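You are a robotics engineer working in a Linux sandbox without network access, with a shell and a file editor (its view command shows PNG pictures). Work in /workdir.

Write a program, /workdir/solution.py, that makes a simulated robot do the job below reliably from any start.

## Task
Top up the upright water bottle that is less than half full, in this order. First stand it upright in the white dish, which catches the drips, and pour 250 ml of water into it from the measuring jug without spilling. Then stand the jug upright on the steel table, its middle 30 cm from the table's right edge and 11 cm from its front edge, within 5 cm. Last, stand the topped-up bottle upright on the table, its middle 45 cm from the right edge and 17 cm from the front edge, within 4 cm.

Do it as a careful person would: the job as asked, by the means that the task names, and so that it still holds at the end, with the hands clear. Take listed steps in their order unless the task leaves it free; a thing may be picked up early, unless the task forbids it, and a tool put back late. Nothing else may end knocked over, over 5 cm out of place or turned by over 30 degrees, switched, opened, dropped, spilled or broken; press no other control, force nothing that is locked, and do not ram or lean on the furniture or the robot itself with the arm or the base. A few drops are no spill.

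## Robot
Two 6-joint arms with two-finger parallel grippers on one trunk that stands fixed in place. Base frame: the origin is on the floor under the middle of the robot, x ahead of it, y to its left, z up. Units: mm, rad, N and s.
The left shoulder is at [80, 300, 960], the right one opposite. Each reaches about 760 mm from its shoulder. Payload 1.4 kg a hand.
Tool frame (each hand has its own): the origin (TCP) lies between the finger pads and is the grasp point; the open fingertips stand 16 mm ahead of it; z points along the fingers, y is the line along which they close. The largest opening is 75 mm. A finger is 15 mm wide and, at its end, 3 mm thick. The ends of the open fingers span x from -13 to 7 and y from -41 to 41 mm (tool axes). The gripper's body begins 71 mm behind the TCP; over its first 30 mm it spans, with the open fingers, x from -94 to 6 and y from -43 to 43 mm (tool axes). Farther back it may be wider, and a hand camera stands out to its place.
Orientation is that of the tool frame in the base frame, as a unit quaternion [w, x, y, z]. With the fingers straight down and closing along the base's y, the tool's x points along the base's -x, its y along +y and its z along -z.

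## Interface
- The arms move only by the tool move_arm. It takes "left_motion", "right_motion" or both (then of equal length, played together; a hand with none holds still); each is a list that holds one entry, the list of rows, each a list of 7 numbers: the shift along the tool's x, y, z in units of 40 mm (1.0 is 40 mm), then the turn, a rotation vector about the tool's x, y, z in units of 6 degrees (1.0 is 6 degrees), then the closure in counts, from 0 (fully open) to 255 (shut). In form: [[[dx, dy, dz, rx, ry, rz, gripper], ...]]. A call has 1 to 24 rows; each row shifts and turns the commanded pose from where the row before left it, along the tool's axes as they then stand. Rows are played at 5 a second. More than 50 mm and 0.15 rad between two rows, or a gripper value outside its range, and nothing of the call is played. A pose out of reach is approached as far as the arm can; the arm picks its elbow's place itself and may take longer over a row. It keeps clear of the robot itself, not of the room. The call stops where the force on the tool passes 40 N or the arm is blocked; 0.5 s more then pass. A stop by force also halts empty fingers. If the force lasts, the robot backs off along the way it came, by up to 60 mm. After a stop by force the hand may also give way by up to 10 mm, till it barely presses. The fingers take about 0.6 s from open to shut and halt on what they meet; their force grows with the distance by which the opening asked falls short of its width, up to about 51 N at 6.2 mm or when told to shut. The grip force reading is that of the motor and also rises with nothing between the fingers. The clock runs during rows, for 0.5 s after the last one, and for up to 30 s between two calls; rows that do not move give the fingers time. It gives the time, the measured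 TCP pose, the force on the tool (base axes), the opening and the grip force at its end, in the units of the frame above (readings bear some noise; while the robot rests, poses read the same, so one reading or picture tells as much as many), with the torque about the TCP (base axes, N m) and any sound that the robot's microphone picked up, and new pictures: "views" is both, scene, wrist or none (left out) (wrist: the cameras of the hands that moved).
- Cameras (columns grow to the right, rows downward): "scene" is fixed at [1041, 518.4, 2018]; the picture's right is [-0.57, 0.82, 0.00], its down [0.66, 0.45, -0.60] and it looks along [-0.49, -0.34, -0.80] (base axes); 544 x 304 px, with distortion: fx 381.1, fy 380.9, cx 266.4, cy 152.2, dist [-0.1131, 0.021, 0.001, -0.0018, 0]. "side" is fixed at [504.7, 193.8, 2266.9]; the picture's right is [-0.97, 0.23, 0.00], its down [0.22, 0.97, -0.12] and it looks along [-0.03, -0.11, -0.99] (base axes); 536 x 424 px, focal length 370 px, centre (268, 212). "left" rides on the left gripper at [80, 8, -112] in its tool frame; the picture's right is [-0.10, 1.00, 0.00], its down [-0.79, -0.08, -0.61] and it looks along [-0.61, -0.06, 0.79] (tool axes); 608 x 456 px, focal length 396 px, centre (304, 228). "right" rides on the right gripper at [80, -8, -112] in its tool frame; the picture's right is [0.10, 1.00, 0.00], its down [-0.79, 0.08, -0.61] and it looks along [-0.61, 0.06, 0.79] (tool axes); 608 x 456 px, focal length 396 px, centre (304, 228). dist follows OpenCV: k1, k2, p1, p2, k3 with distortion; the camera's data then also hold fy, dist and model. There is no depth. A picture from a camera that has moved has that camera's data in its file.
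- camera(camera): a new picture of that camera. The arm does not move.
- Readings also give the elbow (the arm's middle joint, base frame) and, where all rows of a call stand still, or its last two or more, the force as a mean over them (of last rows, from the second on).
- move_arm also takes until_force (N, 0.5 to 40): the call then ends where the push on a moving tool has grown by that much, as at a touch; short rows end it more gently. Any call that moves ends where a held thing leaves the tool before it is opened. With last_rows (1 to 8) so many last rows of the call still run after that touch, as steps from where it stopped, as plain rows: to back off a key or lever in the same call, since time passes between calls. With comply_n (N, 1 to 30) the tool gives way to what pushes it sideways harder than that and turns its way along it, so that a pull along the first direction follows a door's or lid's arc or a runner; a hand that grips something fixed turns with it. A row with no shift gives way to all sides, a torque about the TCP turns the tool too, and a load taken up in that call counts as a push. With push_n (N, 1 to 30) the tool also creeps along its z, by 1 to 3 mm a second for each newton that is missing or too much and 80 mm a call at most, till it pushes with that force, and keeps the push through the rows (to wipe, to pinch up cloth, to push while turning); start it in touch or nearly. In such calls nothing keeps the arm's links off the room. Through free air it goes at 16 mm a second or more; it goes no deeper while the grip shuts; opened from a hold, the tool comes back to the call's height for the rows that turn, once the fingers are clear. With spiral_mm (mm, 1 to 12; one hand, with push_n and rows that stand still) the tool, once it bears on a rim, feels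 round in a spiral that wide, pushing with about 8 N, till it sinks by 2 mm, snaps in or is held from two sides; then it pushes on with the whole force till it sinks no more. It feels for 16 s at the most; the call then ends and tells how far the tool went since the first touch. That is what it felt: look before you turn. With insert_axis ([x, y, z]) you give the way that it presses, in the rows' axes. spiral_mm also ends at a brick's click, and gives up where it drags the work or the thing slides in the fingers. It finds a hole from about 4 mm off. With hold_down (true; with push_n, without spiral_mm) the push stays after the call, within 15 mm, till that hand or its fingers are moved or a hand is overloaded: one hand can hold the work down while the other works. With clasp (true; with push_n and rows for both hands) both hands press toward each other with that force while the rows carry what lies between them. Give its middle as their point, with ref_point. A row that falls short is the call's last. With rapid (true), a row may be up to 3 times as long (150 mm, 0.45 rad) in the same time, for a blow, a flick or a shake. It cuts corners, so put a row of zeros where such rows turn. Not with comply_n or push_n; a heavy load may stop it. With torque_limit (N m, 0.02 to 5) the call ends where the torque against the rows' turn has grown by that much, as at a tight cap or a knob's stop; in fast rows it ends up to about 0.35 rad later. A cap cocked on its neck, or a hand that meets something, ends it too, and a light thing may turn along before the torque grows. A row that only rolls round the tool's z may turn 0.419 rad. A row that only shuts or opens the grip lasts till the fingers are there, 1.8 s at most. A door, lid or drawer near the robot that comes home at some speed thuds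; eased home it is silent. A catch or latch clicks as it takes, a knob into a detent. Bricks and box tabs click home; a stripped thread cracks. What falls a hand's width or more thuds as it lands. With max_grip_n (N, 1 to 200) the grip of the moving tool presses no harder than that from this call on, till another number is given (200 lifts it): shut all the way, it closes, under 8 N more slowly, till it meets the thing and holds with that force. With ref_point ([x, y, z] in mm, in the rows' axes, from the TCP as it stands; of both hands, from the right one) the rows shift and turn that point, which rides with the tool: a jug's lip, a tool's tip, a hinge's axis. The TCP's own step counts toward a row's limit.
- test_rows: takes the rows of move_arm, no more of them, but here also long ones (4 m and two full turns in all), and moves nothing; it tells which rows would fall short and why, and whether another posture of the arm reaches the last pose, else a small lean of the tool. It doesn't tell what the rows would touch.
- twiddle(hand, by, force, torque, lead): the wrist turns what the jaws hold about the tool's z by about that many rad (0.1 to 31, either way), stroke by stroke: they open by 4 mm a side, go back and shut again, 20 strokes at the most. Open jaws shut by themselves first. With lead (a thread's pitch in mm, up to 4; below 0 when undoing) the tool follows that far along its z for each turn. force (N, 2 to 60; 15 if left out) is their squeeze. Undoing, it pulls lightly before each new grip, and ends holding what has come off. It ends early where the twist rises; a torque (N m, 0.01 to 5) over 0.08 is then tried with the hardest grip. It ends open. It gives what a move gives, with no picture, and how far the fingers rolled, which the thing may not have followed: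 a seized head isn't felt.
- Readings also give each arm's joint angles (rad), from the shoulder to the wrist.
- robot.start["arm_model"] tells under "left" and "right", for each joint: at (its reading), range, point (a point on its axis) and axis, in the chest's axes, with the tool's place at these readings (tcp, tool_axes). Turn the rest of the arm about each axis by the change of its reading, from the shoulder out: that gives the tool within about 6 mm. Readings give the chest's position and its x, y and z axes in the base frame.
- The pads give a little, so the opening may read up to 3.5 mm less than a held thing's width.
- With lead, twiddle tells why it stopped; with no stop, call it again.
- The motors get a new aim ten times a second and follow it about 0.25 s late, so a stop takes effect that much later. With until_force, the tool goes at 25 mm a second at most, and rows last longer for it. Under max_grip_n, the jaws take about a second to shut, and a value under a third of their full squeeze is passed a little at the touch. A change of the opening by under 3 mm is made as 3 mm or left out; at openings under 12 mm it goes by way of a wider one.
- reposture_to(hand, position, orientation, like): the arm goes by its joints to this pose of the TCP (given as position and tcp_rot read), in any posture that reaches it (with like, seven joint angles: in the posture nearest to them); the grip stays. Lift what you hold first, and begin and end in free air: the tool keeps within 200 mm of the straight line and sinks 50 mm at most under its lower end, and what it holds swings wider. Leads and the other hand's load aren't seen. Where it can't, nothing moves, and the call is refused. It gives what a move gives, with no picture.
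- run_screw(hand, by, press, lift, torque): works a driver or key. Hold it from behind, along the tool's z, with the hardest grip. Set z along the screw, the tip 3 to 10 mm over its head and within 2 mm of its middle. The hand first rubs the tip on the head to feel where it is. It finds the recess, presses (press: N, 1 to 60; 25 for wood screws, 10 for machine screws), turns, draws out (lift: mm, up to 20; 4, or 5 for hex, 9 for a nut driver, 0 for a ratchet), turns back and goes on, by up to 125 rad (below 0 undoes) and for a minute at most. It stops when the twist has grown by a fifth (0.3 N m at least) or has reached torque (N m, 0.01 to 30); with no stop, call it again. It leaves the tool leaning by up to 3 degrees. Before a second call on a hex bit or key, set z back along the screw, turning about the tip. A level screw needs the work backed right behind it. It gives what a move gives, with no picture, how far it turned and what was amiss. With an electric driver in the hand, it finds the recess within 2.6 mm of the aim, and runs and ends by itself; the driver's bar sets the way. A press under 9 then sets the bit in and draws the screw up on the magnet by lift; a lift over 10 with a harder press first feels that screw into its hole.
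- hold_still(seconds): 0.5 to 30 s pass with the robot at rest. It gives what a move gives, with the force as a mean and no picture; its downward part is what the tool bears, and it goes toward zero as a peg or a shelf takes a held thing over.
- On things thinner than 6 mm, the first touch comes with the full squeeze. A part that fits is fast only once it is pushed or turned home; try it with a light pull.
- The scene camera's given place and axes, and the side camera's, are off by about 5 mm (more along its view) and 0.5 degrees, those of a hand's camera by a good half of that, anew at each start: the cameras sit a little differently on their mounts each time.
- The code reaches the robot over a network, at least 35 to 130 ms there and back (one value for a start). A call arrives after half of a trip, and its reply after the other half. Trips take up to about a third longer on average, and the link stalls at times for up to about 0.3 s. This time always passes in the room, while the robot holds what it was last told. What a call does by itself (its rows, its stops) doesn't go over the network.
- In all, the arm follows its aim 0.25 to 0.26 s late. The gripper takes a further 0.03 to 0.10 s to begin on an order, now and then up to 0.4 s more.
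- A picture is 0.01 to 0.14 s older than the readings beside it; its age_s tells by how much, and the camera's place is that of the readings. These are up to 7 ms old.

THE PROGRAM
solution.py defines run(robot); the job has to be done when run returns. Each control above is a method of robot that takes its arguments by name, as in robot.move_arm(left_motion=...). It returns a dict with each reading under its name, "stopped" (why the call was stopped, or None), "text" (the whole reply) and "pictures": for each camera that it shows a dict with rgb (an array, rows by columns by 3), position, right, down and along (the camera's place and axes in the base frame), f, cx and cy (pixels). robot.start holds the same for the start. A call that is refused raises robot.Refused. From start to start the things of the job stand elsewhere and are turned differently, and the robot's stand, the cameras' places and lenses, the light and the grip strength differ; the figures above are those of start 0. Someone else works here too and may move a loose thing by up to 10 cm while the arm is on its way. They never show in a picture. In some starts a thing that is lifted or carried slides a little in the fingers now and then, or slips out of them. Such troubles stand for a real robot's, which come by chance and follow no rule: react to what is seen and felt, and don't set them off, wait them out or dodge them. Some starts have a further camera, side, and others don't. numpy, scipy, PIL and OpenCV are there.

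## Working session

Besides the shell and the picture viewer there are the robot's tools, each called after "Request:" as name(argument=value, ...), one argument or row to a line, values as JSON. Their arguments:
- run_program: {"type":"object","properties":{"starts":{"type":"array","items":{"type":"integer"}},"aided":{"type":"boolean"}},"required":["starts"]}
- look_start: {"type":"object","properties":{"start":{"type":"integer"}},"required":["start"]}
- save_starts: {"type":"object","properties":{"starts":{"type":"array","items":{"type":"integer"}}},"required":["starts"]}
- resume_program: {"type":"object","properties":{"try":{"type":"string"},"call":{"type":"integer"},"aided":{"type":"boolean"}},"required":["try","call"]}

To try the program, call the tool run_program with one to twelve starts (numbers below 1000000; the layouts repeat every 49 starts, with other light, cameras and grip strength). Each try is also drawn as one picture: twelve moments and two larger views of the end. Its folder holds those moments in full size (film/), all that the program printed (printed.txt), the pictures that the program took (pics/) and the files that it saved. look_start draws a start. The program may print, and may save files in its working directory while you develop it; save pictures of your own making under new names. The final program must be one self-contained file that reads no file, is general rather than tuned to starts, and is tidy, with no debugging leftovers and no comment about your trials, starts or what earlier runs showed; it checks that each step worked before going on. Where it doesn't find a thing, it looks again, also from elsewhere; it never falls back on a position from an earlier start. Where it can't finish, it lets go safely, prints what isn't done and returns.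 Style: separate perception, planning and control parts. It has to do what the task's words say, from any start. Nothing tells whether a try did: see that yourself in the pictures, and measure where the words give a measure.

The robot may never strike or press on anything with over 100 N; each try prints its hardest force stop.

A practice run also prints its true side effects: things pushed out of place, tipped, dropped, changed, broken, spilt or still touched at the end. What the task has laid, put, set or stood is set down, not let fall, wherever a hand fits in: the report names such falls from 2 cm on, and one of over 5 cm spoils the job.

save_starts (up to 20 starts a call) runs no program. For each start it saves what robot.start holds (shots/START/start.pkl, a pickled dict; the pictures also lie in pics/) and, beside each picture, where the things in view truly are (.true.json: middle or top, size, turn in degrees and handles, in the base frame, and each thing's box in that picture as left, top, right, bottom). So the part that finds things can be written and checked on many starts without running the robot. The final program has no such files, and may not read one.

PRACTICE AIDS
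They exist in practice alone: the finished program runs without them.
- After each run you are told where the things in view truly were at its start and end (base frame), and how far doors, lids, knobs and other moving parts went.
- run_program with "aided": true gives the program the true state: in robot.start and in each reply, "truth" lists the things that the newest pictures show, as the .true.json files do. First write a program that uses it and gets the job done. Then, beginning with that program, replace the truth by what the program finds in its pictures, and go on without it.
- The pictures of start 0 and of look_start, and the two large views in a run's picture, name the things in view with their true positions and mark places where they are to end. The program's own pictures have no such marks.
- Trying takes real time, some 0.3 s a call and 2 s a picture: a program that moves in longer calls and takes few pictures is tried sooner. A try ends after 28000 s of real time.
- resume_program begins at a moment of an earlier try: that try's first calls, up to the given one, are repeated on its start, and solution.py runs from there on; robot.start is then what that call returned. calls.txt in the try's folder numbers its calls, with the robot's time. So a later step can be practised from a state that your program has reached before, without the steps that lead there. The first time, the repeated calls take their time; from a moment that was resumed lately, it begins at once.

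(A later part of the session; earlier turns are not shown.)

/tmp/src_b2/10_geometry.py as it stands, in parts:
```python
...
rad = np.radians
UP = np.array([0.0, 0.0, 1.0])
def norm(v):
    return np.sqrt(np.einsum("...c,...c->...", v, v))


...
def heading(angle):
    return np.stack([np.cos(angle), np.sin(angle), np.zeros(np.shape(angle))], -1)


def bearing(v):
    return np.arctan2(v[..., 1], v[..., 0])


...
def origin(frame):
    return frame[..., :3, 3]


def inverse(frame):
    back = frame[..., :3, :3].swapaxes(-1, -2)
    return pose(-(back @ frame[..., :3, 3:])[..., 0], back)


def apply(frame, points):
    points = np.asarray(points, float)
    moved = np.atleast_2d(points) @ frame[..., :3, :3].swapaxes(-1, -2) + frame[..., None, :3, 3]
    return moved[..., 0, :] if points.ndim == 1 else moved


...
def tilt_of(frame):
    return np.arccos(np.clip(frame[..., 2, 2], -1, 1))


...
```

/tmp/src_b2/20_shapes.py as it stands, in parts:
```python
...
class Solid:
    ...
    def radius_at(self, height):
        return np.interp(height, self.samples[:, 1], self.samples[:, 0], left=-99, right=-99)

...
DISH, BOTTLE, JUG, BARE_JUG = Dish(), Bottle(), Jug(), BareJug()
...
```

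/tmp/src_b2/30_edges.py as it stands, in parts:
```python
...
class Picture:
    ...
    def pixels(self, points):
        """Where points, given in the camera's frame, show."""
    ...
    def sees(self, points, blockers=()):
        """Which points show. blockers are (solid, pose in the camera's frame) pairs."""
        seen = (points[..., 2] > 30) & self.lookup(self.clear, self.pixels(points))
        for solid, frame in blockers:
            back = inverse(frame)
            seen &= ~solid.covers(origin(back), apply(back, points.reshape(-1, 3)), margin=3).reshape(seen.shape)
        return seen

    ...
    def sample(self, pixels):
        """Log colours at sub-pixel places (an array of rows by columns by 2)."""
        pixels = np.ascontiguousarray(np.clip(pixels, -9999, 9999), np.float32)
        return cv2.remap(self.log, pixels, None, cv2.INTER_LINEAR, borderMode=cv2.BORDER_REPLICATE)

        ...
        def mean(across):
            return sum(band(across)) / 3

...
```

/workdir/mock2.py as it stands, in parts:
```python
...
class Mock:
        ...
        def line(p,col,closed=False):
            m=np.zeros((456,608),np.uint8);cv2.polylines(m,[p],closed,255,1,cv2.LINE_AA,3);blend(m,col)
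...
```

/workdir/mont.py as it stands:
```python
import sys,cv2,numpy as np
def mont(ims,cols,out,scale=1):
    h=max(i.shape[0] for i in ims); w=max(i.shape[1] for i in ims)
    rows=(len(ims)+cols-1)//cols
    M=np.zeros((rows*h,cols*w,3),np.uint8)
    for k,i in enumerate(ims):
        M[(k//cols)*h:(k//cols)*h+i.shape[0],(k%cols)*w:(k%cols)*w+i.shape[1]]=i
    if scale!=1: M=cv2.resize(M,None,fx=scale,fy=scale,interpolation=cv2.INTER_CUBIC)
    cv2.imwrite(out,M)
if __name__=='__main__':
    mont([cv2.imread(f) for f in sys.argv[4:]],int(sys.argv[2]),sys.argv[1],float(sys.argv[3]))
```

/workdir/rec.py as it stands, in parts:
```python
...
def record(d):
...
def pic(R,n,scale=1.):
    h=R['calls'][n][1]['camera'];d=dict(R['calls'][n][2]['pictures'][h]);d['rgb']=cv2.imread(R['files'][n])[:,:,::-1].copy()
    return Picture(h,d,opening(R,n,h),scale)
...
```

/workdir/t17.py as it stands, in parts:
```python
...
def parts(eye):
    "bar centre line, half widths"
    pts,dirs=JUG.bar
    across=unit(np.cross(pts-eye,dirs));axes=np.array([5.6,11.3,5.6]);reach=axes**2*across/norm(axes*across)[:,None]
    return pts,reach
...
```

```bash
cd /workdir; cat t32.py; ls runs; grep -A6 EXTRA runs/019_start23/log.txt | cut -c1-250
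```

```text
from strip import *
a=sys.argv[1:];R=record(f'runs/{a[0]}');ims=[]
for x in a[1:]:
    n,lv=x.split(':');n=int(n);lv=float(lv);E=R['est'][n]
    F=inverse(E['cam'])@E['poses']['jug'];P=pic(R,n)
    im,to=rectified(P,F,3.,75,-30,180)
    g=cv2.cvtColor(im,cv2.COLOR_BGR2GRAY);lo,hi=np.percentile(g[100:-100,90:-90],(1,99));im=np.uint8(np.clip((im.astype(float)-lo)*220/(hi-lo)+10,0,255))
    for p in to(circle(47.4+.0675*lv,lv,18)[0]):cv2.circle(im,tuple(np.int32(p)),1,(0,0,255),-1)
    for p in to(circle(58.6,144.8,18)[0]):cv2.circle(im,tuple(np.int32(p)),1,(0,255,0),-1)
    cv2.putText(im,x,(2,20),0,.6,(0,255,255),1);ims.append(im)
mont(ims,4,'v/a.png',1)
003_start3
004_start3
005_start14
006_start14
007_start0
007_start10
007_start34
007_start5
008_start0
008_start10
008_start34
008_start5
009_start14
010_start14
011_start14
012_start14
013_start14
014_start14
015_start14
016_start0
016_start1
016_start13
016_start14
016_start21
016_start23
016_start28
016_start35
016_start4
016_start6
017_start1
017_start14
017_start21
017_start23
017_start28
017_start35
017_start5
017_start6
018_start1
018_start14
018_start23
018_start28
018_start35
018_start50
018_start6
018_start77
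019_start14
019_start21
019_start23
019_start28
019_start35
019_start5
019_start50
019_start6
240  247.0  2544s EXTRA
241  247.0  2569s   r 8 travel<go<view<run miss[ 2. -2.  0.] dq[ 0.   0.9 -1.7  1.6  0.7 -0.5] w74.9 g0.0 F[ 5. -1.  3.] W0.0 lead0 
242  250.3  2571s      fit jug 0.40 sh0.92 su0.9
242  250.3  2571s   pic r look<run<<module><_run_code dish[553. 110. 890.] err[15. -0. -0.] bottle[667. -25. 890.] err[16.  1. -0.] jug[ 596. -166.  890.] err[15.  1. -0.] dyaw-0 lv175.0
242  250.3  2571s END
```

```bash
cd /workdir; cat src/30_edges*
```

```text
# ======================================================================================
# Perception: pictures, and the fit of a shape's contours to their edges
# ======================================================================================

# The own gripper in the left hand's picture, wide open and shut (the right one is mirrored).
FINGERS_OPEN = np.array([
    [(197, 188), (158, 238), (36, 350), (25, 378), (100, 456), (207, 456), (208, 205)],
    [(403, 170), (447, 218), (557, 303), (603, 380), (560, 456), (432, 456), (397, 200)]])
FINGERS_SHUT = np.array([
    [(299, 178), (275, 228), (197, 335), (186, 362), (170, 456), (315, 456), (305, 195)],
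    [(305, 178), (335, 226), (418, 318), (440, 372), (520, 456), (315, 456), (300, 195)]])
RACK = np.array([(110, 424), (305, 418), (305, 366), (590, 348), (560, 456), (110, 456)])
RACK_SHUT = np.array([(90, 412), (175, 378), (450, 356), (525, 395), (525, 456), (90, 456)])


class Picture:
    """One camera picture with its lens, the pixels not hidden by the hand, and its edges."""

    def __init__(self, name, data, opening=75.0, scale=1.0):
        self.name = name
        self.frame = pose(data["position"], nearest_rotation(np.c_[data["right"], data["down"], data["along"]]))
        self.focal = np.array([data["f"], data.get("fy", data["f"])]) * scale
        self.centre = np.array([data["cx"], data["cy"]]) * scale - 0.5
        self.distortion = data.get("dist")
        self.rgb = cv2.resize(np.asarray(data["rgb"], np.uint8), None, fx=scale, fy=scale, interpolation=cv2.INTER_AREA)
        self.log = np.log(cv2.GaussianBlur(self.rgb.astype(np.float32), (0, 0), 0.8) + 20)
        self.clear = self._clear_pixels(opening)
        self._maps = {}

    def _clear_pixels(self, opening):
        hidden = np.zeros((456, 608), np.uint8)
        share = np.clip(opening / 75, 0, 1)
        for part in [*(FINGERS_OPEN * share + FINGERS_SHUT * (1 - share)), RACK * share + RACK_SHUT * (1 - share)]:
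            cv2.fillPoly(hidden, [np.int32(part)], 1)
        hidden = cv2.flip(hidden, 1) if self.name == "right" else hidden
        hidden = cv2.dilate(hidden, cv2.getStructuringElement(cv2.MORPH_ELLIPSE, (27, 27)))
        hidden = cv2.resize(hidden, self.rgb.shape[1::-1], interpolation=cv2.INTER_NEAREST)
        hidden[:3], hidden[-3:], hidden[:, :3], hidden[:, -3:] = 1, 1, 1, 1
        return hidden == 0

    def pixels(self, points):
        """Where points, given in the camera's frame, show."""
        xy = points[..., :2] / np.maximum(points[..., 2:], 1.0)
        if self.distortion is not None:
            k1, k2, p1, p2, k3 = self.distortion
            x, y = xy[..., 0], xy[..., 1]
            r2 = np.minimum(x * x + y * y, 1.5)
            scale = 1 + r2 * (k1 + r2 * (k2 + r2 * k3))
            xy = np.stack([x * scale + 2 * p1 * x * y + p2 * (r2 + 2 * x * x),
                           y * scale + 2 * p2 * x * y + p1 * (r2 + 2 * y * y)], -1)
        return xy * self.focal + self.centre

    def lookup(self, image, pixels):
        """The nearest pixel's value; the border's for what lies outside."""
        rows, columns = self.clear.shape
        return image[..., np.clip(np.rint(pixels[..., 1]), 0, rows - 1).astype(int),
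                     np.clip(np.rint(pixels[..., 0]), 0, columns - 1).astype(int)]

    def sees(self, points, blockers=()):
        """Which points show. blockers are (solid, pose in the camera's frame) pairs."""
        seen = (points[..., 2] > 30) & self.lookup(self.clear, self.pixels(points))
        for solid, frame in blockers:
            back = inverse(frame)
            seen &= ~solid.covers(origin(back), apply(back, points.reshape(-1, 3)), margin=3).reshape(seen.shape)
        return seen

    def depth_in_view(self, points):
        """How many pixels the points show inside the clear part of the picture (below 0 outside)."""
        if "depth" not in self._maps:
            inner, outer = (cv2.distanceTransform(np.uint8(mask), cv2.DIST_L2, 3) for mask in (self.clear, ~self.clear))
            self._maps["depth"] = inner - outer
        pixels = self.pixels(points)
        beyond = norm(pixels - np.clip(pixels, 0, self.clear.shape[::-1]))
        return np.maximum(self.lookup(self._maps["depth"], pixels) - beyond, -1000) - 1000 * (points[..., 2] < 30)

    def sample(self, pixels):
        """Log colours at sub-pixel places (an array of rows by columns by 2)."""
        pixels = np.ascontiguousarray(np.clip(pixels, -9999, 9999), np.float32)
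        return cv2.remap(self.log, pixels, None, cv2.INTER_LINEAR, borderMode=cv2.BORDER_REPLICATE)

    def strength(self, kinds, pixels, normals, offsets):
        """Evidence (0 to 1) for each contour point at each offset along its outward normal."""
        along = normals[:, ::-1] * (1, -1)
        line = pixels[:, None] + offsets[:, None] * normals[:, None]

        def band(across):
            places = line + across * normals[:, None]
            return [self.sample(places + side * along[:, None]) for side in (-2, 0, 2)]

        def mean(across):
            return sum(band(across)) / 3

        before, middle, after = band(0)
        middle = (before + middle + after) / 3
        return edge_evidence(kinds[:, None], mean(-1) - mean(1), (after - before) / 2,
                             middle - mean(-2.5), middle - mean(2.5))

    def coarse_map(self, kind, sector):
        """Evidence near each pixel for a contour whose normal lies in one of 16 sectors."""
        sector %= 16 if kind in (BRIGHT, BLUE) else 8
        if (kind, sector) not in self._maps:
            normal = heading(sector * np.pi / 8)[:2]
            along = normal[::-1] * (1, -1)

            def moved(image, by):
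                return cv2.warpAffine(image, np.c_[np.eye(2), -by], image.shape[1::-1],
                                      borderMode=cv2.BORDER_REPLICATE)

            before, after = moved(self.log, -2 * along), moved(self.log, 2 * along)
            mean = (before + self.log + after) / 3
            sides = [mean - moved(mean, side * normal) for side in (-2.5, 2.5)] if kind >= RIDGE else [0, 0]
            evidence = edge_evidence(kind, moved(mean, -normal) - moved(mean, normal),
                                     (after - before) / 2, *sides)
            evidence = cv2.GaussianBlur(cv2.dilate(evidence, np.ones((3, 3))), (0, 0), 1.2)
            evidence -= 0.7 * cv2.blur(evidence, (21, 21))
            self._maps[kind, sector] = np.where(self.clear, evidence, 0.04).astype(np.float16)
        return self._maps[kind, sector]


def edge_evidence(kinds, fall, drift, over_inside, over_outside):
    """Rates colour changes across (fall) and along (drift) a contour, by the contour's kind."""
    def size(change):
        return np.sqrt(np.einsum("...c,...c->...", change, change) / 3)

    def light(change):
        return (change[..., 0] + change[..., 1] + change[..., 2]) / 3

    rules = {
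        EDGE: lambda: size(fall) / 0.05,
        BRIGHT: lambda: light(fall) / 0.10,
        BLUE: lambda: np.maximum(fall[..., 2] - fall[..., 0], 0) / 0.14 + size(fall) / 0.16,
        RIDGE: lambda: np.minimum(light(over_inside), light(over_outside)) / 0.035,
        GLINT: lambda: (np.abs(light(over_inside + over_outside)) - np.abs(light(over_inside - over_outside))
                        + 2 * size(drift)) / 0.2,
    }
    value = sum((kinds == kind) * rules[kind]() for kind in np.unique(kinds).tolist())
    value = np.maximum(value - size(drift) / 0.12, 0).astype(np.float32)
    return value / (1 + value)


class Outline:
    """The visible contour points of a shape in a picture, and how they move with its pose."""

    def __init__(self, picture, shape, frame, blockers=()):
        """frame is the shape's pose in the camera's frame."""
        points, normals, kinds = shape.contours(origin(inverse(frame)))
        seen = apply(frame, points)
        keep = picture.sees(seen, blockers)
        self.share = keep.mean() if len(keep) else 0.0
        points, self.kinds, seen = points[keep], kinds[keep], seen[keep]
        self.pixels = picture.pixels(seen)
        self.normals = unit((normals[keep] @ frame[:3, :3].T)[:, :2])
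        axes = np.broadcast_to(np.eye(3), (len(seen), 3, 3))
        motion = np.concatenate([axes, np.cross(axes, points[:, None])], 1) @ frame[:3, :3].T
        steps = np.array([0.1, 0.1, 0.1, 1e-3, 1e-3, 1e-3])[:, None]
        self.flow = (picture.pixels(seen[:, None] + motion * steps) - self.pixels[:, None]) / steps

    def coarse_scores(self, picture, steps):
        """How well the contours meet edges after each of these small steps of the pose."""
        pixels = self.pixels + np.einsum("hk,nkc->hnc", steps, self.flow)
        sectors = np.rint(np.arctan2(self.normals[:, 1], self.normals[:, 0]) * 8 / np.pi).astype(int) % 16
        total = np.zeros(len(steps))
        for kind, sector in set(zip(self.kinds.tolist(), sectors.tolist())):
            group = (self.kinds == kind) & (sectors == sector)
            total += picture.lookup(picture.coarse_map(kind, sector), pixels[:, group]).sum(1, dtype=float)
        return total / max(len(self.pixels), 1)

    def matches(self, picture, reach):
        """For each point: the offset (pixels) to the best edge within reach, and its evidence."""
        offsets = np.arange(-reach - 0.5, reach + 0.6, 0.5)
        evidence = picture.strength(self.kinds, self.pixels, self.normals, offsets)
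        inner = evidence[:, 1:-1]
        peaks = inner * (inner >= evidence[:, :-2]) * (inner >= evidence[:, 2:])
        best = 1 + np.argmax(peaks * np.exp(-0.5 * (offsets[1:-1] / reach) ** 2), 1)
        low, top, high = (evidence[np.arange(len(best)), best + k] for k in (-1, 0, 1))
        fine = np.clip(0.25 * (high - low) / np.maximum(2 * top - low - high, 1e-6), -0.25, 0.25)
        return offsets[best] + fine, peaks[np.arange(len(best)), best - 1]


Fit = namedtuple("Fit", "frame information pull score share surprise")
Fit.__doc__ = """A shape's fitted pose in the camera's frame. information and pull are the normal
equations of the edges alone, for a step from that pose; share tells how much of the contours is
in view, and surprise how many standard deviations the pose lies off the expected one."""


def refine_fit(picture, shape, expected, spread, step, blockers=(), reaches=(4, 3, 2, 1.5, 1.5)):
    """Draws a shape's contours onto the nearest edges, beginning a step off the expected pose."""
    prior = np.linalg.inv(spread)
    for reach in reaches:
        outline = Outline(picture, shape, nudged(expected, step), blockers)
        if len(outline.pixels) < 12:
            return None
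        offsets, evidence = outline.matches(picture, reach)
        rows = np.einsum("nkc,nc->nk", outline.flow, outline.normals)
        change = np.zeros(6)
        for _ in range(4):
            closeness = 1 / (1 + ((offsets - rows @ change) / (0.5 * reach)) ** 2) ** 2
            weights = evidence ** 2 * closeness * min(1.0, 100 / len(rows)) / 0.8 ** 2
            information = rows.T @ (rows * weights[:, None])
            pull = rows.T @ (weights * (offsets + rows @ step))
            change = np.linalg.solve(information + prior, pull) - step
        step = step + change
    beside = picture.strength(outline.kinds, outline.pixels, outline.normals, shape.BESIDE)
    score = np.mean(evidence * np.sqrt(closeness)) - 0.7 * np.mean(beside)
    return Fit(nudged(expected, step), information, pull - information @ step, score, outline.share,
               np.sqrt(step @ prior @ step))


def fit_shape(picture, shape, expected, spread, blockers=(), tries=4):
    """The best fit of a shape near its expected pose (with covariance spread), or None."""
    outline = Outline(picture, shape, expected, blockers)
    if len(outline.pixels) < 12:
        return None
    root = np.linalg.cholesky(spread)
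    gain = np.einsum("nkc,kj->jnc", outline.flow, root).reshape(6, -1) / np.sqrt(len(outline.pixels))
    axes, sizes, _ = np.linalg.svd(gain, full_matrices=False)
    root = root @ axes

    def rate(draws):
        return outline.coarse_scores(picture, draws @ root.T) - 0.004 * (draws ** 2).sum(-1)

    draws = np.r_[np.zeros((1, 6)), RANDOM.normal(size=(int(np.clip(np.prod(1 + sizes[:3]) * 3, 100, 5000)), 6))]
    draws[:, :3] *= 1.3
    scores, seeds = rate(draws), []
    for _ in range(tries):
        best = draws[np.argmax(scores)]
        scores[norm((draws - best) * sizes) < 6] = -9
        for width in (3.0, 2.0, 1.5, 1.0):
            near = best + np.r_[np.zeros((1, 6)), RANDOM.normal(size=(80, 6)) * np.minimum(width / (sizes + 1e-9), 0.7)]
            best = near[np.argmax(rate(near))]
        if all(norm((best - seed) * sizes) > 1.5 for seed in seeds):
            seeds.append(best)
        if scores.max() == -9:
            break
    fits = [refine_fit(picture, shape, expected, spread, root @ seed, blockers) for seed in seeds]
    return max(filter(None, fits), key=lambda fit: fit.score - 0.004 * fit.surprise ** 2, default=None)


def scan(picture, shape, plane, low, high, blockers, count):
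    """The likeliest poses (in the camera's frame) of a shape that stands on a part of a plane."""
    tile, found = 60, []
    offsets = lattice(np.arange(-30, 30, 4), np.arange(-30, 30, 4), (-8, 0, 8))
    for middle in lattice(*(np.arange(low[k] + tile / 2, high[k] + tile / 2, tile) for k in (0, 1))):
        if picture.sees(apply(plane, middle + shape.skin)).mean() < 0.4:
            continue
        outline = Outline(picture, shape, plane @ pose(middle), blockers)
        scores = outline.coarse_scores(picture, np.c_[offsets, 0 * offsets]) * np.sqrt(outline.share)
        found.append((scores.max(), middle + offsets[np.argmax(scores)]))
    spots = []
    for _, spot in sorted(found, key=lambda entry: -entry[0]):
        if all(apart(spot, other) > 20 for other in spots):
            spots.append(spot)
    return [plane @ pose(spot) for spot in spots[:count]]


def tinted_share(picture, shape, frame, blockers):
    """How much of a shape's middle shows in the right colour."""
    points = apply(frame, shape.axis)
    colours = picture.sample(picture.pixels(points)[None])[0]
    blueness = colours[:, 2] - colours[:, 0]
    wrong = (blueness < shape.BLUENESS[0]) | (blueness > shape.BLUENESS[1])
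    return 1 - np.mean(wrong & picture.sees(points, blockers))


YAWS = rad(np.arange(0, 360, 3))


def yaw_votes(picture, frame, blockers):
    """For the jug turned by each of YAWS about the frame's z: the evidence that its handle shows as a
    pale band, and that its rim bulges to the spout."""
    frames = frame @ standing((0, 0, 0), YAWS)
    eyes = origin(inverse(frames))[:, None]
    points, _, reach = JUG.bar_sides(eyes)
    middles = picture.pixels(apply(frames, points))
    halves = picture.pixels(apply(frames, points + reach)) - middles
    inside = sum(picture.sample(middles + side * (halves - unit(halves))) for side in (-1, 0, 1)) / 3
    outside = np.maximum(*(picture.sample(middles + side * (halves + 2.5 * unit(halves))) for side in (-1, 1)))
    seen = picture.sees(apply(frames, points), [*blockers, (JUG, frame)])
    votes = (np.clip((inside - outside)[..., 0] / 0.1, -1, 1) * seen).mean(1)
    for shape, weight in ((JUG, 0.7), (BARE_JUG, -0.7)):
        points, directions = shape.front_rim
        normals = unit((np.cross(points - eyes, directions) @ frames[:, :3, :3].swapaxes(1, 2))[..., :2]).reshape(-1, 2)
        points = apply(frames, points).reshape(-1, 3)
        ridges = picture.strength(np.full(len(points), RIDGE), picture.pixels(points), normals, np.arange(-1.0, 2))
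        votes += weight * (ridges.max(1) * picture.sees(points, blockers)).reshape(len(YAWS), -1).mean(1)
    return votes
```

```bash
cd /workdir; export OMP_NUM_THREADS=1 OPENBLAS_NUM_THREADS=1; cat strip.py; cat > t49.py <<'E'
from rec import *
for d in sys.argv[1:]:
    R=record('runs/'+d);out=[]
    for n,E in R['est'].items():
        if 'jug' in E['poses'] and not E['bare'] and tilt_of(E['poses']['jug'])<rad(1.5):
            F=inverse(E['cam'])@E['poses']['jug'];P=pic(R,n);eye=origin(inverse(F))
            s=P.sees(apply(F,JUG.skin)).mean()
            if s>.8:out.append(f"{n}(lv{E['level']:.0f} d{norm(eye[:2]):.0f} z{eye[2]:.0f})")
    print(d,' '.join(out))
E
timeout 300 python3 t49.py 019_start23 019_start14 019_start21 019_start28 019_start35
```

```text
from rec import *
def rectified(P,F,s=2.,w=40,z0=40,z1=262):
    """the plane through the bottle's axis that faces the camera"""
    eye=origin(inverse(F));side=heading(bearing(eye)+np.pi/2)
    u,z=np.meshgrid(np.arange(-w,w,1/s),np.arange(z1,z0,-1/s))
    pts=u[...,None]*side+z[...,None]*UP
    uv=P.pixels(apply(F,pts.reshape(-1,3))).reshape(*u.shape,2).astype(np.float32)
    im=cv2.remap(P.rgb[:,:,::-1],uv,None,cv2.INTER_CUBIC)
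    def to(p):
        n=heading(bearing(eye));t=(-eye@n)/((p-eye)@n);q=eye+(p-eye)*t[:,None]
        return np.c_[(q@side+w)*s,(z1-q[:,2])*s]
    return im,to
def strip(R,ns,s=2.,levels=None):
    ims=[]
    for k,n in enumerate(ns):
        P=pic(R,n);E=R['est'][n];F=inverse(E['cam'])@E['poses']['bottle'];im,to=rectified(P,F,s)
        lv=E['level'] if levels is None else levels[k]
        for p in to(Gauge()._arcs(np.eye(4)@pose(-origin(inverse(F))))[int(lv-12)][[0,-1]]+origin(inverse(F))):cv2.circle(im,tuple(np.int32(p)),2,(0,0,255),-1)
        cv2.putText(im,f"{n} {lv:.0f}",(2,im.shape[0]-6),0,.45,(0,255,255),1,cv2.LINE_AA);ims.append(im)
    return ims
def pours(R):
    runs=[]
    for n,E in R['est'].items():
        if E['where'].startswith('_approach'):runs.append([n])
        elif E['where'].startswith('_look'):runs[-1].append(n)
    return runs
if __name__=='__main__':
    a=sys.argv[1:];R=record(glob.glob(f'runs/{a[0]}')[0]);ps=pours(R);print([(p[0],p[-1],R['est'][p[-1]]['level']) for p in ps])
    ns=ps[int(a[1])];ns=ns[:1]+ns[1:][-int(a[2]):]
    mont(strip(R,ns),12,'v/a.png',1)Traceback (most recent call last):
  File "/workdir/t49.py", line 8, in <module>
    if s>.8:out.append(f"{n}(lv{E['level']:.0f} d{norm(eye[:2]):.0f} z{eye[2]:.0f})")
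                               ^^^^^^^^^^^^^^^^
TypeError: unsupported format string passed to NoneType.__format__
```

```bash
cd /workdir; export OMP_NUM_THREADS=1 OPENBLAS_NUM_THREADS=1; sed -i "s/E\['level'\]:.0f/E['level'] or 0:.0f/" t49.py; timeout 300 python3 t49.py 019_start23 019_start14 019_start21 019_start28 019_start35 019_start5 019_start50
```

```text
019_start23 6(lv0 d342 z425) 12(lv72 d438 z370) 53(lv73 d290 z337) 56(lv73 d289 z337) 67(lv73 d289 z309) 70(lv73 d467 z313) 183(lv175 d308 z270) 190(lv175 d309 z309) 193(lv175 d453 z336) 196(lv175 d452 z336) 206(lv175 d452 z335) 214(lv175 d452 z336) 222(lv175 d452 z336) 242(lv175 d263 z211)
019_start14 6(lv0 d377 z433) 10(lv72 d668 z369) 12(lv72 d524 z389) 35(lv74 d387 z289) 38(lv74 d387 z289) 47(lv74 d393 z290) 50(lv74 d338 z368) 53(lv74 d338 z368) 67(lv74 d338 z339) 71(lv74 d525 z287) 184(lv176 d279 z272) 191(lv176 d277 z306) 194(lv176 d462 z336) 197(lv176 d462 z336) 207(lv176 d462 z336) 213(lv176 d462 z338) 221(lv176 d463 z338) 223(lv176 d266 z214)
019_start21 6(lv0 d303 z414) 12(lv73 d498 z354) 36(lv73 d483 z374) 39(lv73 d482 z374) 48(lv73 d474 z340) 51(lv73 d546 z292) 186(lv176 d315 z332) 190(lv176 d508 z360) 193(lv176 d508 z360) 203(lv176 d508 z360) 209(lv176 d508 z360) 217(lv176 d509 z360) 219(lv176 d277 z211)
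019_start28 6(lv0 d276 z420) 12(lv73 d492 z340) 54(lv73 d368 z315) 57(lv73 d369 z314) 67(lv73 d360 z314) 70(lv73 d377 z375) 73(lv73 d379 z374) 208(lv203 d313 z281) 215(lv203 d313 z312) 218(lv203 d478 z304) 221(lv203 d478 z303) 234(lv203 d478 z304) 240(lv203 d478 z305) 248(lv203 d478 z305) 250(lv203 d277 z204)
019_start35 6(lv0 d379 z403) 10(lv72 d539 z374) 12(lv72 d443 z400) 38(lv73 d299 z421) 41(lv73 d300 z420) 54(lv73 d301 z387) 57(lv73 d461 z301) 179(lv205 d355 z322) 186(lv205 d355 z359) 190(lv205 d466 z351) 193(lv205 d467 z350) 205(lv205 d466 z349) 213(lv205 d466 z348) 221(lv205 d467 z348) 223(lv205 d274 z201)
019_start5 6(lv0 d319 z424) 12(lv72 d557 z455) 54(lv74 d472 z248) 57(lv74 d472 z248) 67(lv74 d477 z248) 70(lv74 d411 z340) 73(lv74 d410 z341) 83(lv74 d405 z313) 86(lv74 d506 z292) 210(lv192 d298 z294) 217(lv192 d297 z330) 287(lv192 d259 z211)
019_start50 6(lv0 d464 z440) 12(lv72 d541 z368) 14(lv72 d258 z363) 53(lv73 d430 z326) 56(lv73 d431 z326) 65(lv73 d442 z328) 67(lv73 d442 z328) 70(lv73 d442 z327) 83(lv73 d439 z293) 197(lv192 d294 z292) 204(lv192 d295 z323) 207(lv192 d435 z336) 210(lv192 d435 z337) 221(lv192 d435 z337) 229(lv192 d435 z337) 237(lv192 d436 z336) 253(lv192 d275 z204)
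```

```bash
cd /workdir; export OMP_NUM_THREADS=1 OPENBLAS_NUM_THREADS=1; cat > t50.py <<'E'
"jug level: far-arc profile, unrolled"
from rec import *
LEV=np.arange(10.,120.,.5);ARC=rad(np.arange(-80,81,1.))
ims=[]
for x in sys.argv[1:]:
    d,ns=x.split(':');R=record('runs/019_start'+d)
    for n in map(int,ns.split(',')):
        E=R['est'][n];F=inverse(E['cam'])@E['poses']['jug'];P=pic(R,n);eye=origin(inverse(F));parts=[]
        for k in (1,0):
            A=apply(F,heading(bearing(eye)+k*np.pi+ARC)*(47.4+.0675*LEV)[:,None,None]+LEV[:,None,None]*UP)
            S=P.sample(P.pixels(A));S=S-np.median(S,(0,1));im=np.uint8(np.clip(128+S*500,0,255))[::-1,:,::-1]
            parts.append(cv2.resize(im,None,fx=.9,fy=1.5))
        im=np.ascontiguousarray(np.hstack(parts))
        for z in range(20,120,10):
            y=int((119.5-z)*3+.75);cv2.line(im,(140,y),(150,y),(0,0,255),1);cv2.putText(im,str(z),(152,y+4),0,.35,(0,0,255),1)
        cv2.putText(im,f'{d} {n}',(2,14),0,.5,(0,255,255),1);ims.append(im)
mont(ims,6,'v/a.png',1)
E
timeout 300 python3 t50.py 23:6,53,67,183,190,242 14:6,35,67,184,191,223 21:6,36,48,186,190,219
```

```text
(no output)
```

View /workdir/v/a.png

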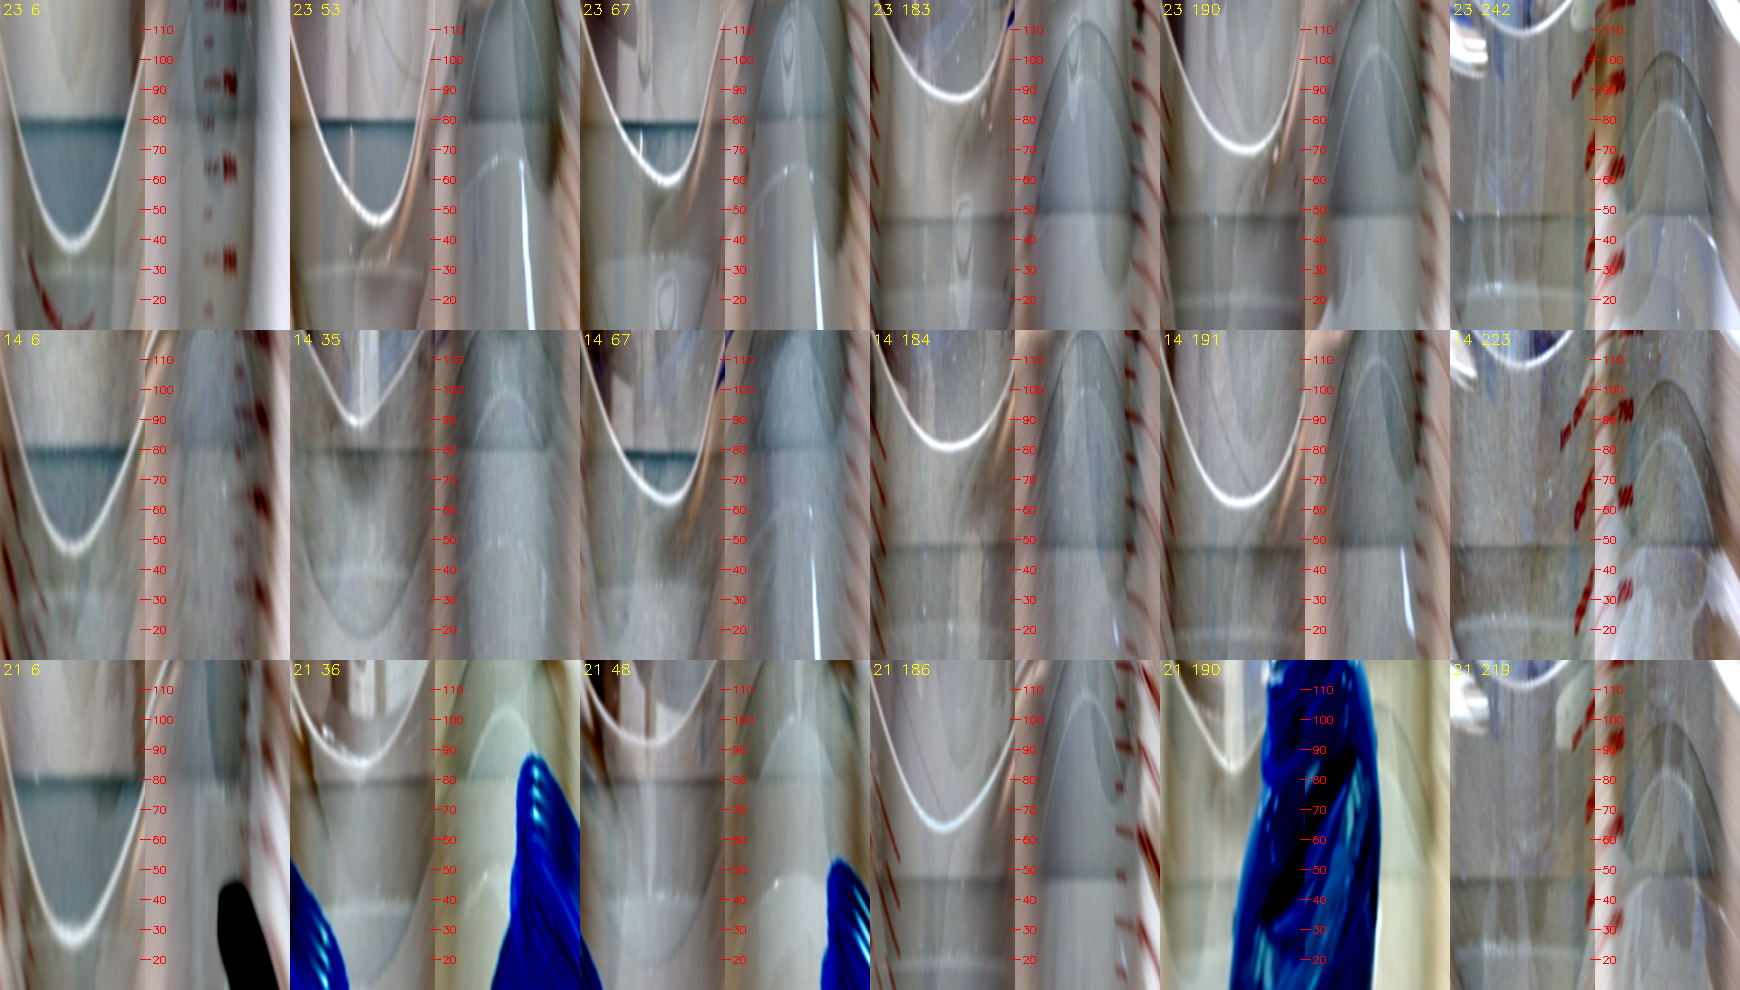

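```bash
cd /workdir; export OMP_NUM_THREADS=1 OPENBLAS_NUM_THREADS=1; cat > t51.py <<'E'
"jug level before and after, by the dark line"
from rec import *
LEV=np.arange(20.,110.,.25);ARC=rad(np.arange(-70,71,2.))
def jv(z):
    zz=np.arange(0,z,.05);return (np.pi*(47.4+.0675*zz)**2).sum()*.05/1000
def level(R,n):
    E=R['est'][n];F=inverse(E['cam'])@E['poses']['jug'];P=pic(R,n);eye=origin(inverse(F));out=[]
    if P.sees(apply(F,JUG.skin)).mean()<.8 or norm(eye[:2])>480:return
    for k in (1,0):
        A=apply(F,heading(bearing(eye)+k*np.pi+ARC)*(47.4+.0675*LEV)[:,None,None]+LEV[:,None,None]*UP)
        S=P.sample(P.pixels(A)).mean(-1);r=(np.roll(S,8,0)+np.roll(S,-8,0))/2-S
        out.append(np.median(r,1)[10:-10])
    v=np.convolve(out[0]+out[1],np.ones(3)/3,'same');return LEV[10:-10][v.argmax()]
for d in sys.argv[1:]:
    R=record('runs/'+d);a=[];b=[];lv=None
    for n,E in R['est'].items():
        if 'jug' in E['poses'] and not E['bare'] and tilt_of(E['poses']['jug'])<rad(1.0) and abs(origin(E['poses']['jug'])[2]-890)<2:
            z=level(R,n)
            if z:(a if (E['level'] or 0)<90 else b).append(z);lv=E['level']
    print(d,a,b,'lv',lv,'jug ml %.0f -> lost %.0f'%(jv(np.median(a))-jv(82.5)+625,jv(np.median(a))-jv(np.median(b))) if a and b else '')
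E
timeout 500 python3 t51.py 019_start23 019_start14 019_start21 019_start28 019_start35 019_start5 019_start50 017_start1 | sed 's/np.float64//g'; cat > /tmp/x.py <<'E'
from dev import *
for wall in (1.5,1,.5):
    lv=np.arange(3.,232);V=np.cumsum(np.pi*(BOTTLE.radius_at(lv)-wall)**2)/1000
    print(wall,[round(np.interp(l,lv,V)-np.interp(73,lv,V)) for l in (174,175.3,176,165,171,174.5,171,171)],V[-20].round())
E
PYTHONPATH=. python3 /tmp/x.py
```

```text
019_start23 [(78.5), (79.75), (78.75), (78.5)] [(47.5), (46.5), (45.75), (50.25), (45.0), (46.25), (47.25)] lv 175.0 jug ml 591 -> lost 269
019_start14 [(79.0), (79.25), (78.75), (79.5), (78.75), (78.75)] [(46.75), (57.0), (56.25), (37.5), (47.0), (47.25), (47.25)] lv 176.0 jug ml 593 -> lost 265
019_start21 [(78.75)] [(46.5), (46.0)] lv 176.0 jug ml 592 -> lost 272
019_start28 [(78.25), (78.75), (78.75), (78.75), (78.5), (79.75)] [(49.5), (30.5), (50.75), (52.5), (48.25), (49.5), (50.0)] lv 203.0 jug ml 592 -> lost 246
019_start35 [(79.0), (79.0), (78.5), (79.5)] [(46.5), (43.25), (43.5), (41.25), (43.75), (46.0), (46.25)] lv 205.0 jug ml 594 -> lost 294
019_start5 [(79.0), (79.5), (79.5), (80.0), (79.0), (80.0)] [(45.5), (45.5)] lv 192.0 jug ml 599 -> lost 285
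019_start50 [(73.5), (78.0), (79.0), (78.75), (79.25), (79.25), (78.75)] [(48.0), (96.0), (107.0), (45.0), (46.5), (89.5), (48.25)] lv 192.0 jug ml 592 -> lost 256
017_start1 [(78.25), (79.0), (79.5), (78.75), (79.5), (78.5), (79.0)] [(48.0), (49.0), (48.5), (47.25), (90.0), (47.25), (46.75), (48.25)] lv 172.0 jug ml 594 -> lost 259Traceback (most recent call last):
  File "/tmp/x.py", line 1, in <module>
    from dev import *
  File "/workdir/dev.py", line 2, in <module>
    from mont import mont
  File "/workdir/mont.py", line 1, in <module>
    import sys,cv2,numpy as np
ModuleNotFoundError: No module named 'cv2'
```

```bash
cd /workdir; export OMP_NUM_THREADS=1 OPENBLAS_NUM_THREADS=1; cp /tmp/x.py x.py; cat >> x.py <<'E'
from rec import *
R=record('runs/019_start23')
for n in (12,222):print([t for t in R['calls'][n][2]['truth'] if t['name'] in ('measuring jug','part-filled water bottle','dish')])
ims=[]
for d,n in (('23',222),('14',221),('21',217),('28',248),('35',221),('50',237)):
    R=record('runs/019_start'+d);E=R['est'][n];P=pic(R,n);c=P.pixels(apply(inverse(E['cam'])@E['poses']['dish'],(0,0,20))).astype(int)
    im=np.pad(P.rgb[:,:,::-1],((100,100),(100,100),(0,0)))[c[1]:c[1]+200,c[0]:c[0]+200];ims.append(cv2.resize(im,None,fx=2,fy=2,interpolation=cv2.INTER_CUBIC))
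mont(ims,3,'v/a.png',1)
E
timeout 200 python3 x.py
```

```text
1.5 [245, 248, 250, 220, 236, 246, 236, 236] 519.0
1 [253, 257, 259, 228, 245, 255, 245, 245] 537.0
0.5 [262, 266, 268, 236, 254, 264, 254, 254] 556.0
[{'name': 'part-filled water bottle', 'centre': [677.0, 189.0, 1007.0], 'size': [65.0, 62.0, 234.0], 'yaw': -60.0, 'tilt': 0, 'foot_top_z': [890.0, 1124.0]}, {'name': 'dish', 'top': [534.0, 140.0, 894.0], 'size': [74.0, 74.0], 'yaw': -56.0}, {'name': 'measuring jug', 'centre': [567.0, -149.0, 962.0], 'size': [173.0, 120.0, 145.0], 'yaw': -81.0, 'tilt': 0, 'foot_top_z': [890.0, 1035.0], 'handles': [[579.0, -229.0, 970.0]]}]
[{'name': 'part-filled water bottle', 'centre': [651.0, -27.0, 1007.0], 'size': [65.0, 62.0, 234.0], 'yaw': -98.0, 'tilt': 0, 'foot_top_z': [890.0, 1124.0]}, {'name': 'dish', 'top': [538.0, 57.0, 894.0], 'size': [74.0, 74.0], 'yaw': -60.0}, {'name': 'measuring jug', 'centre': [584.0, -182.0, 962.0], 'size': [173.0, 120.0, 145.0], 'yaw': -76.0, 'tilt': 0, 'foot_top_z': [890.0, 1035.0], 'handles': [[603.0, -260.0, 970.0]]}]
```

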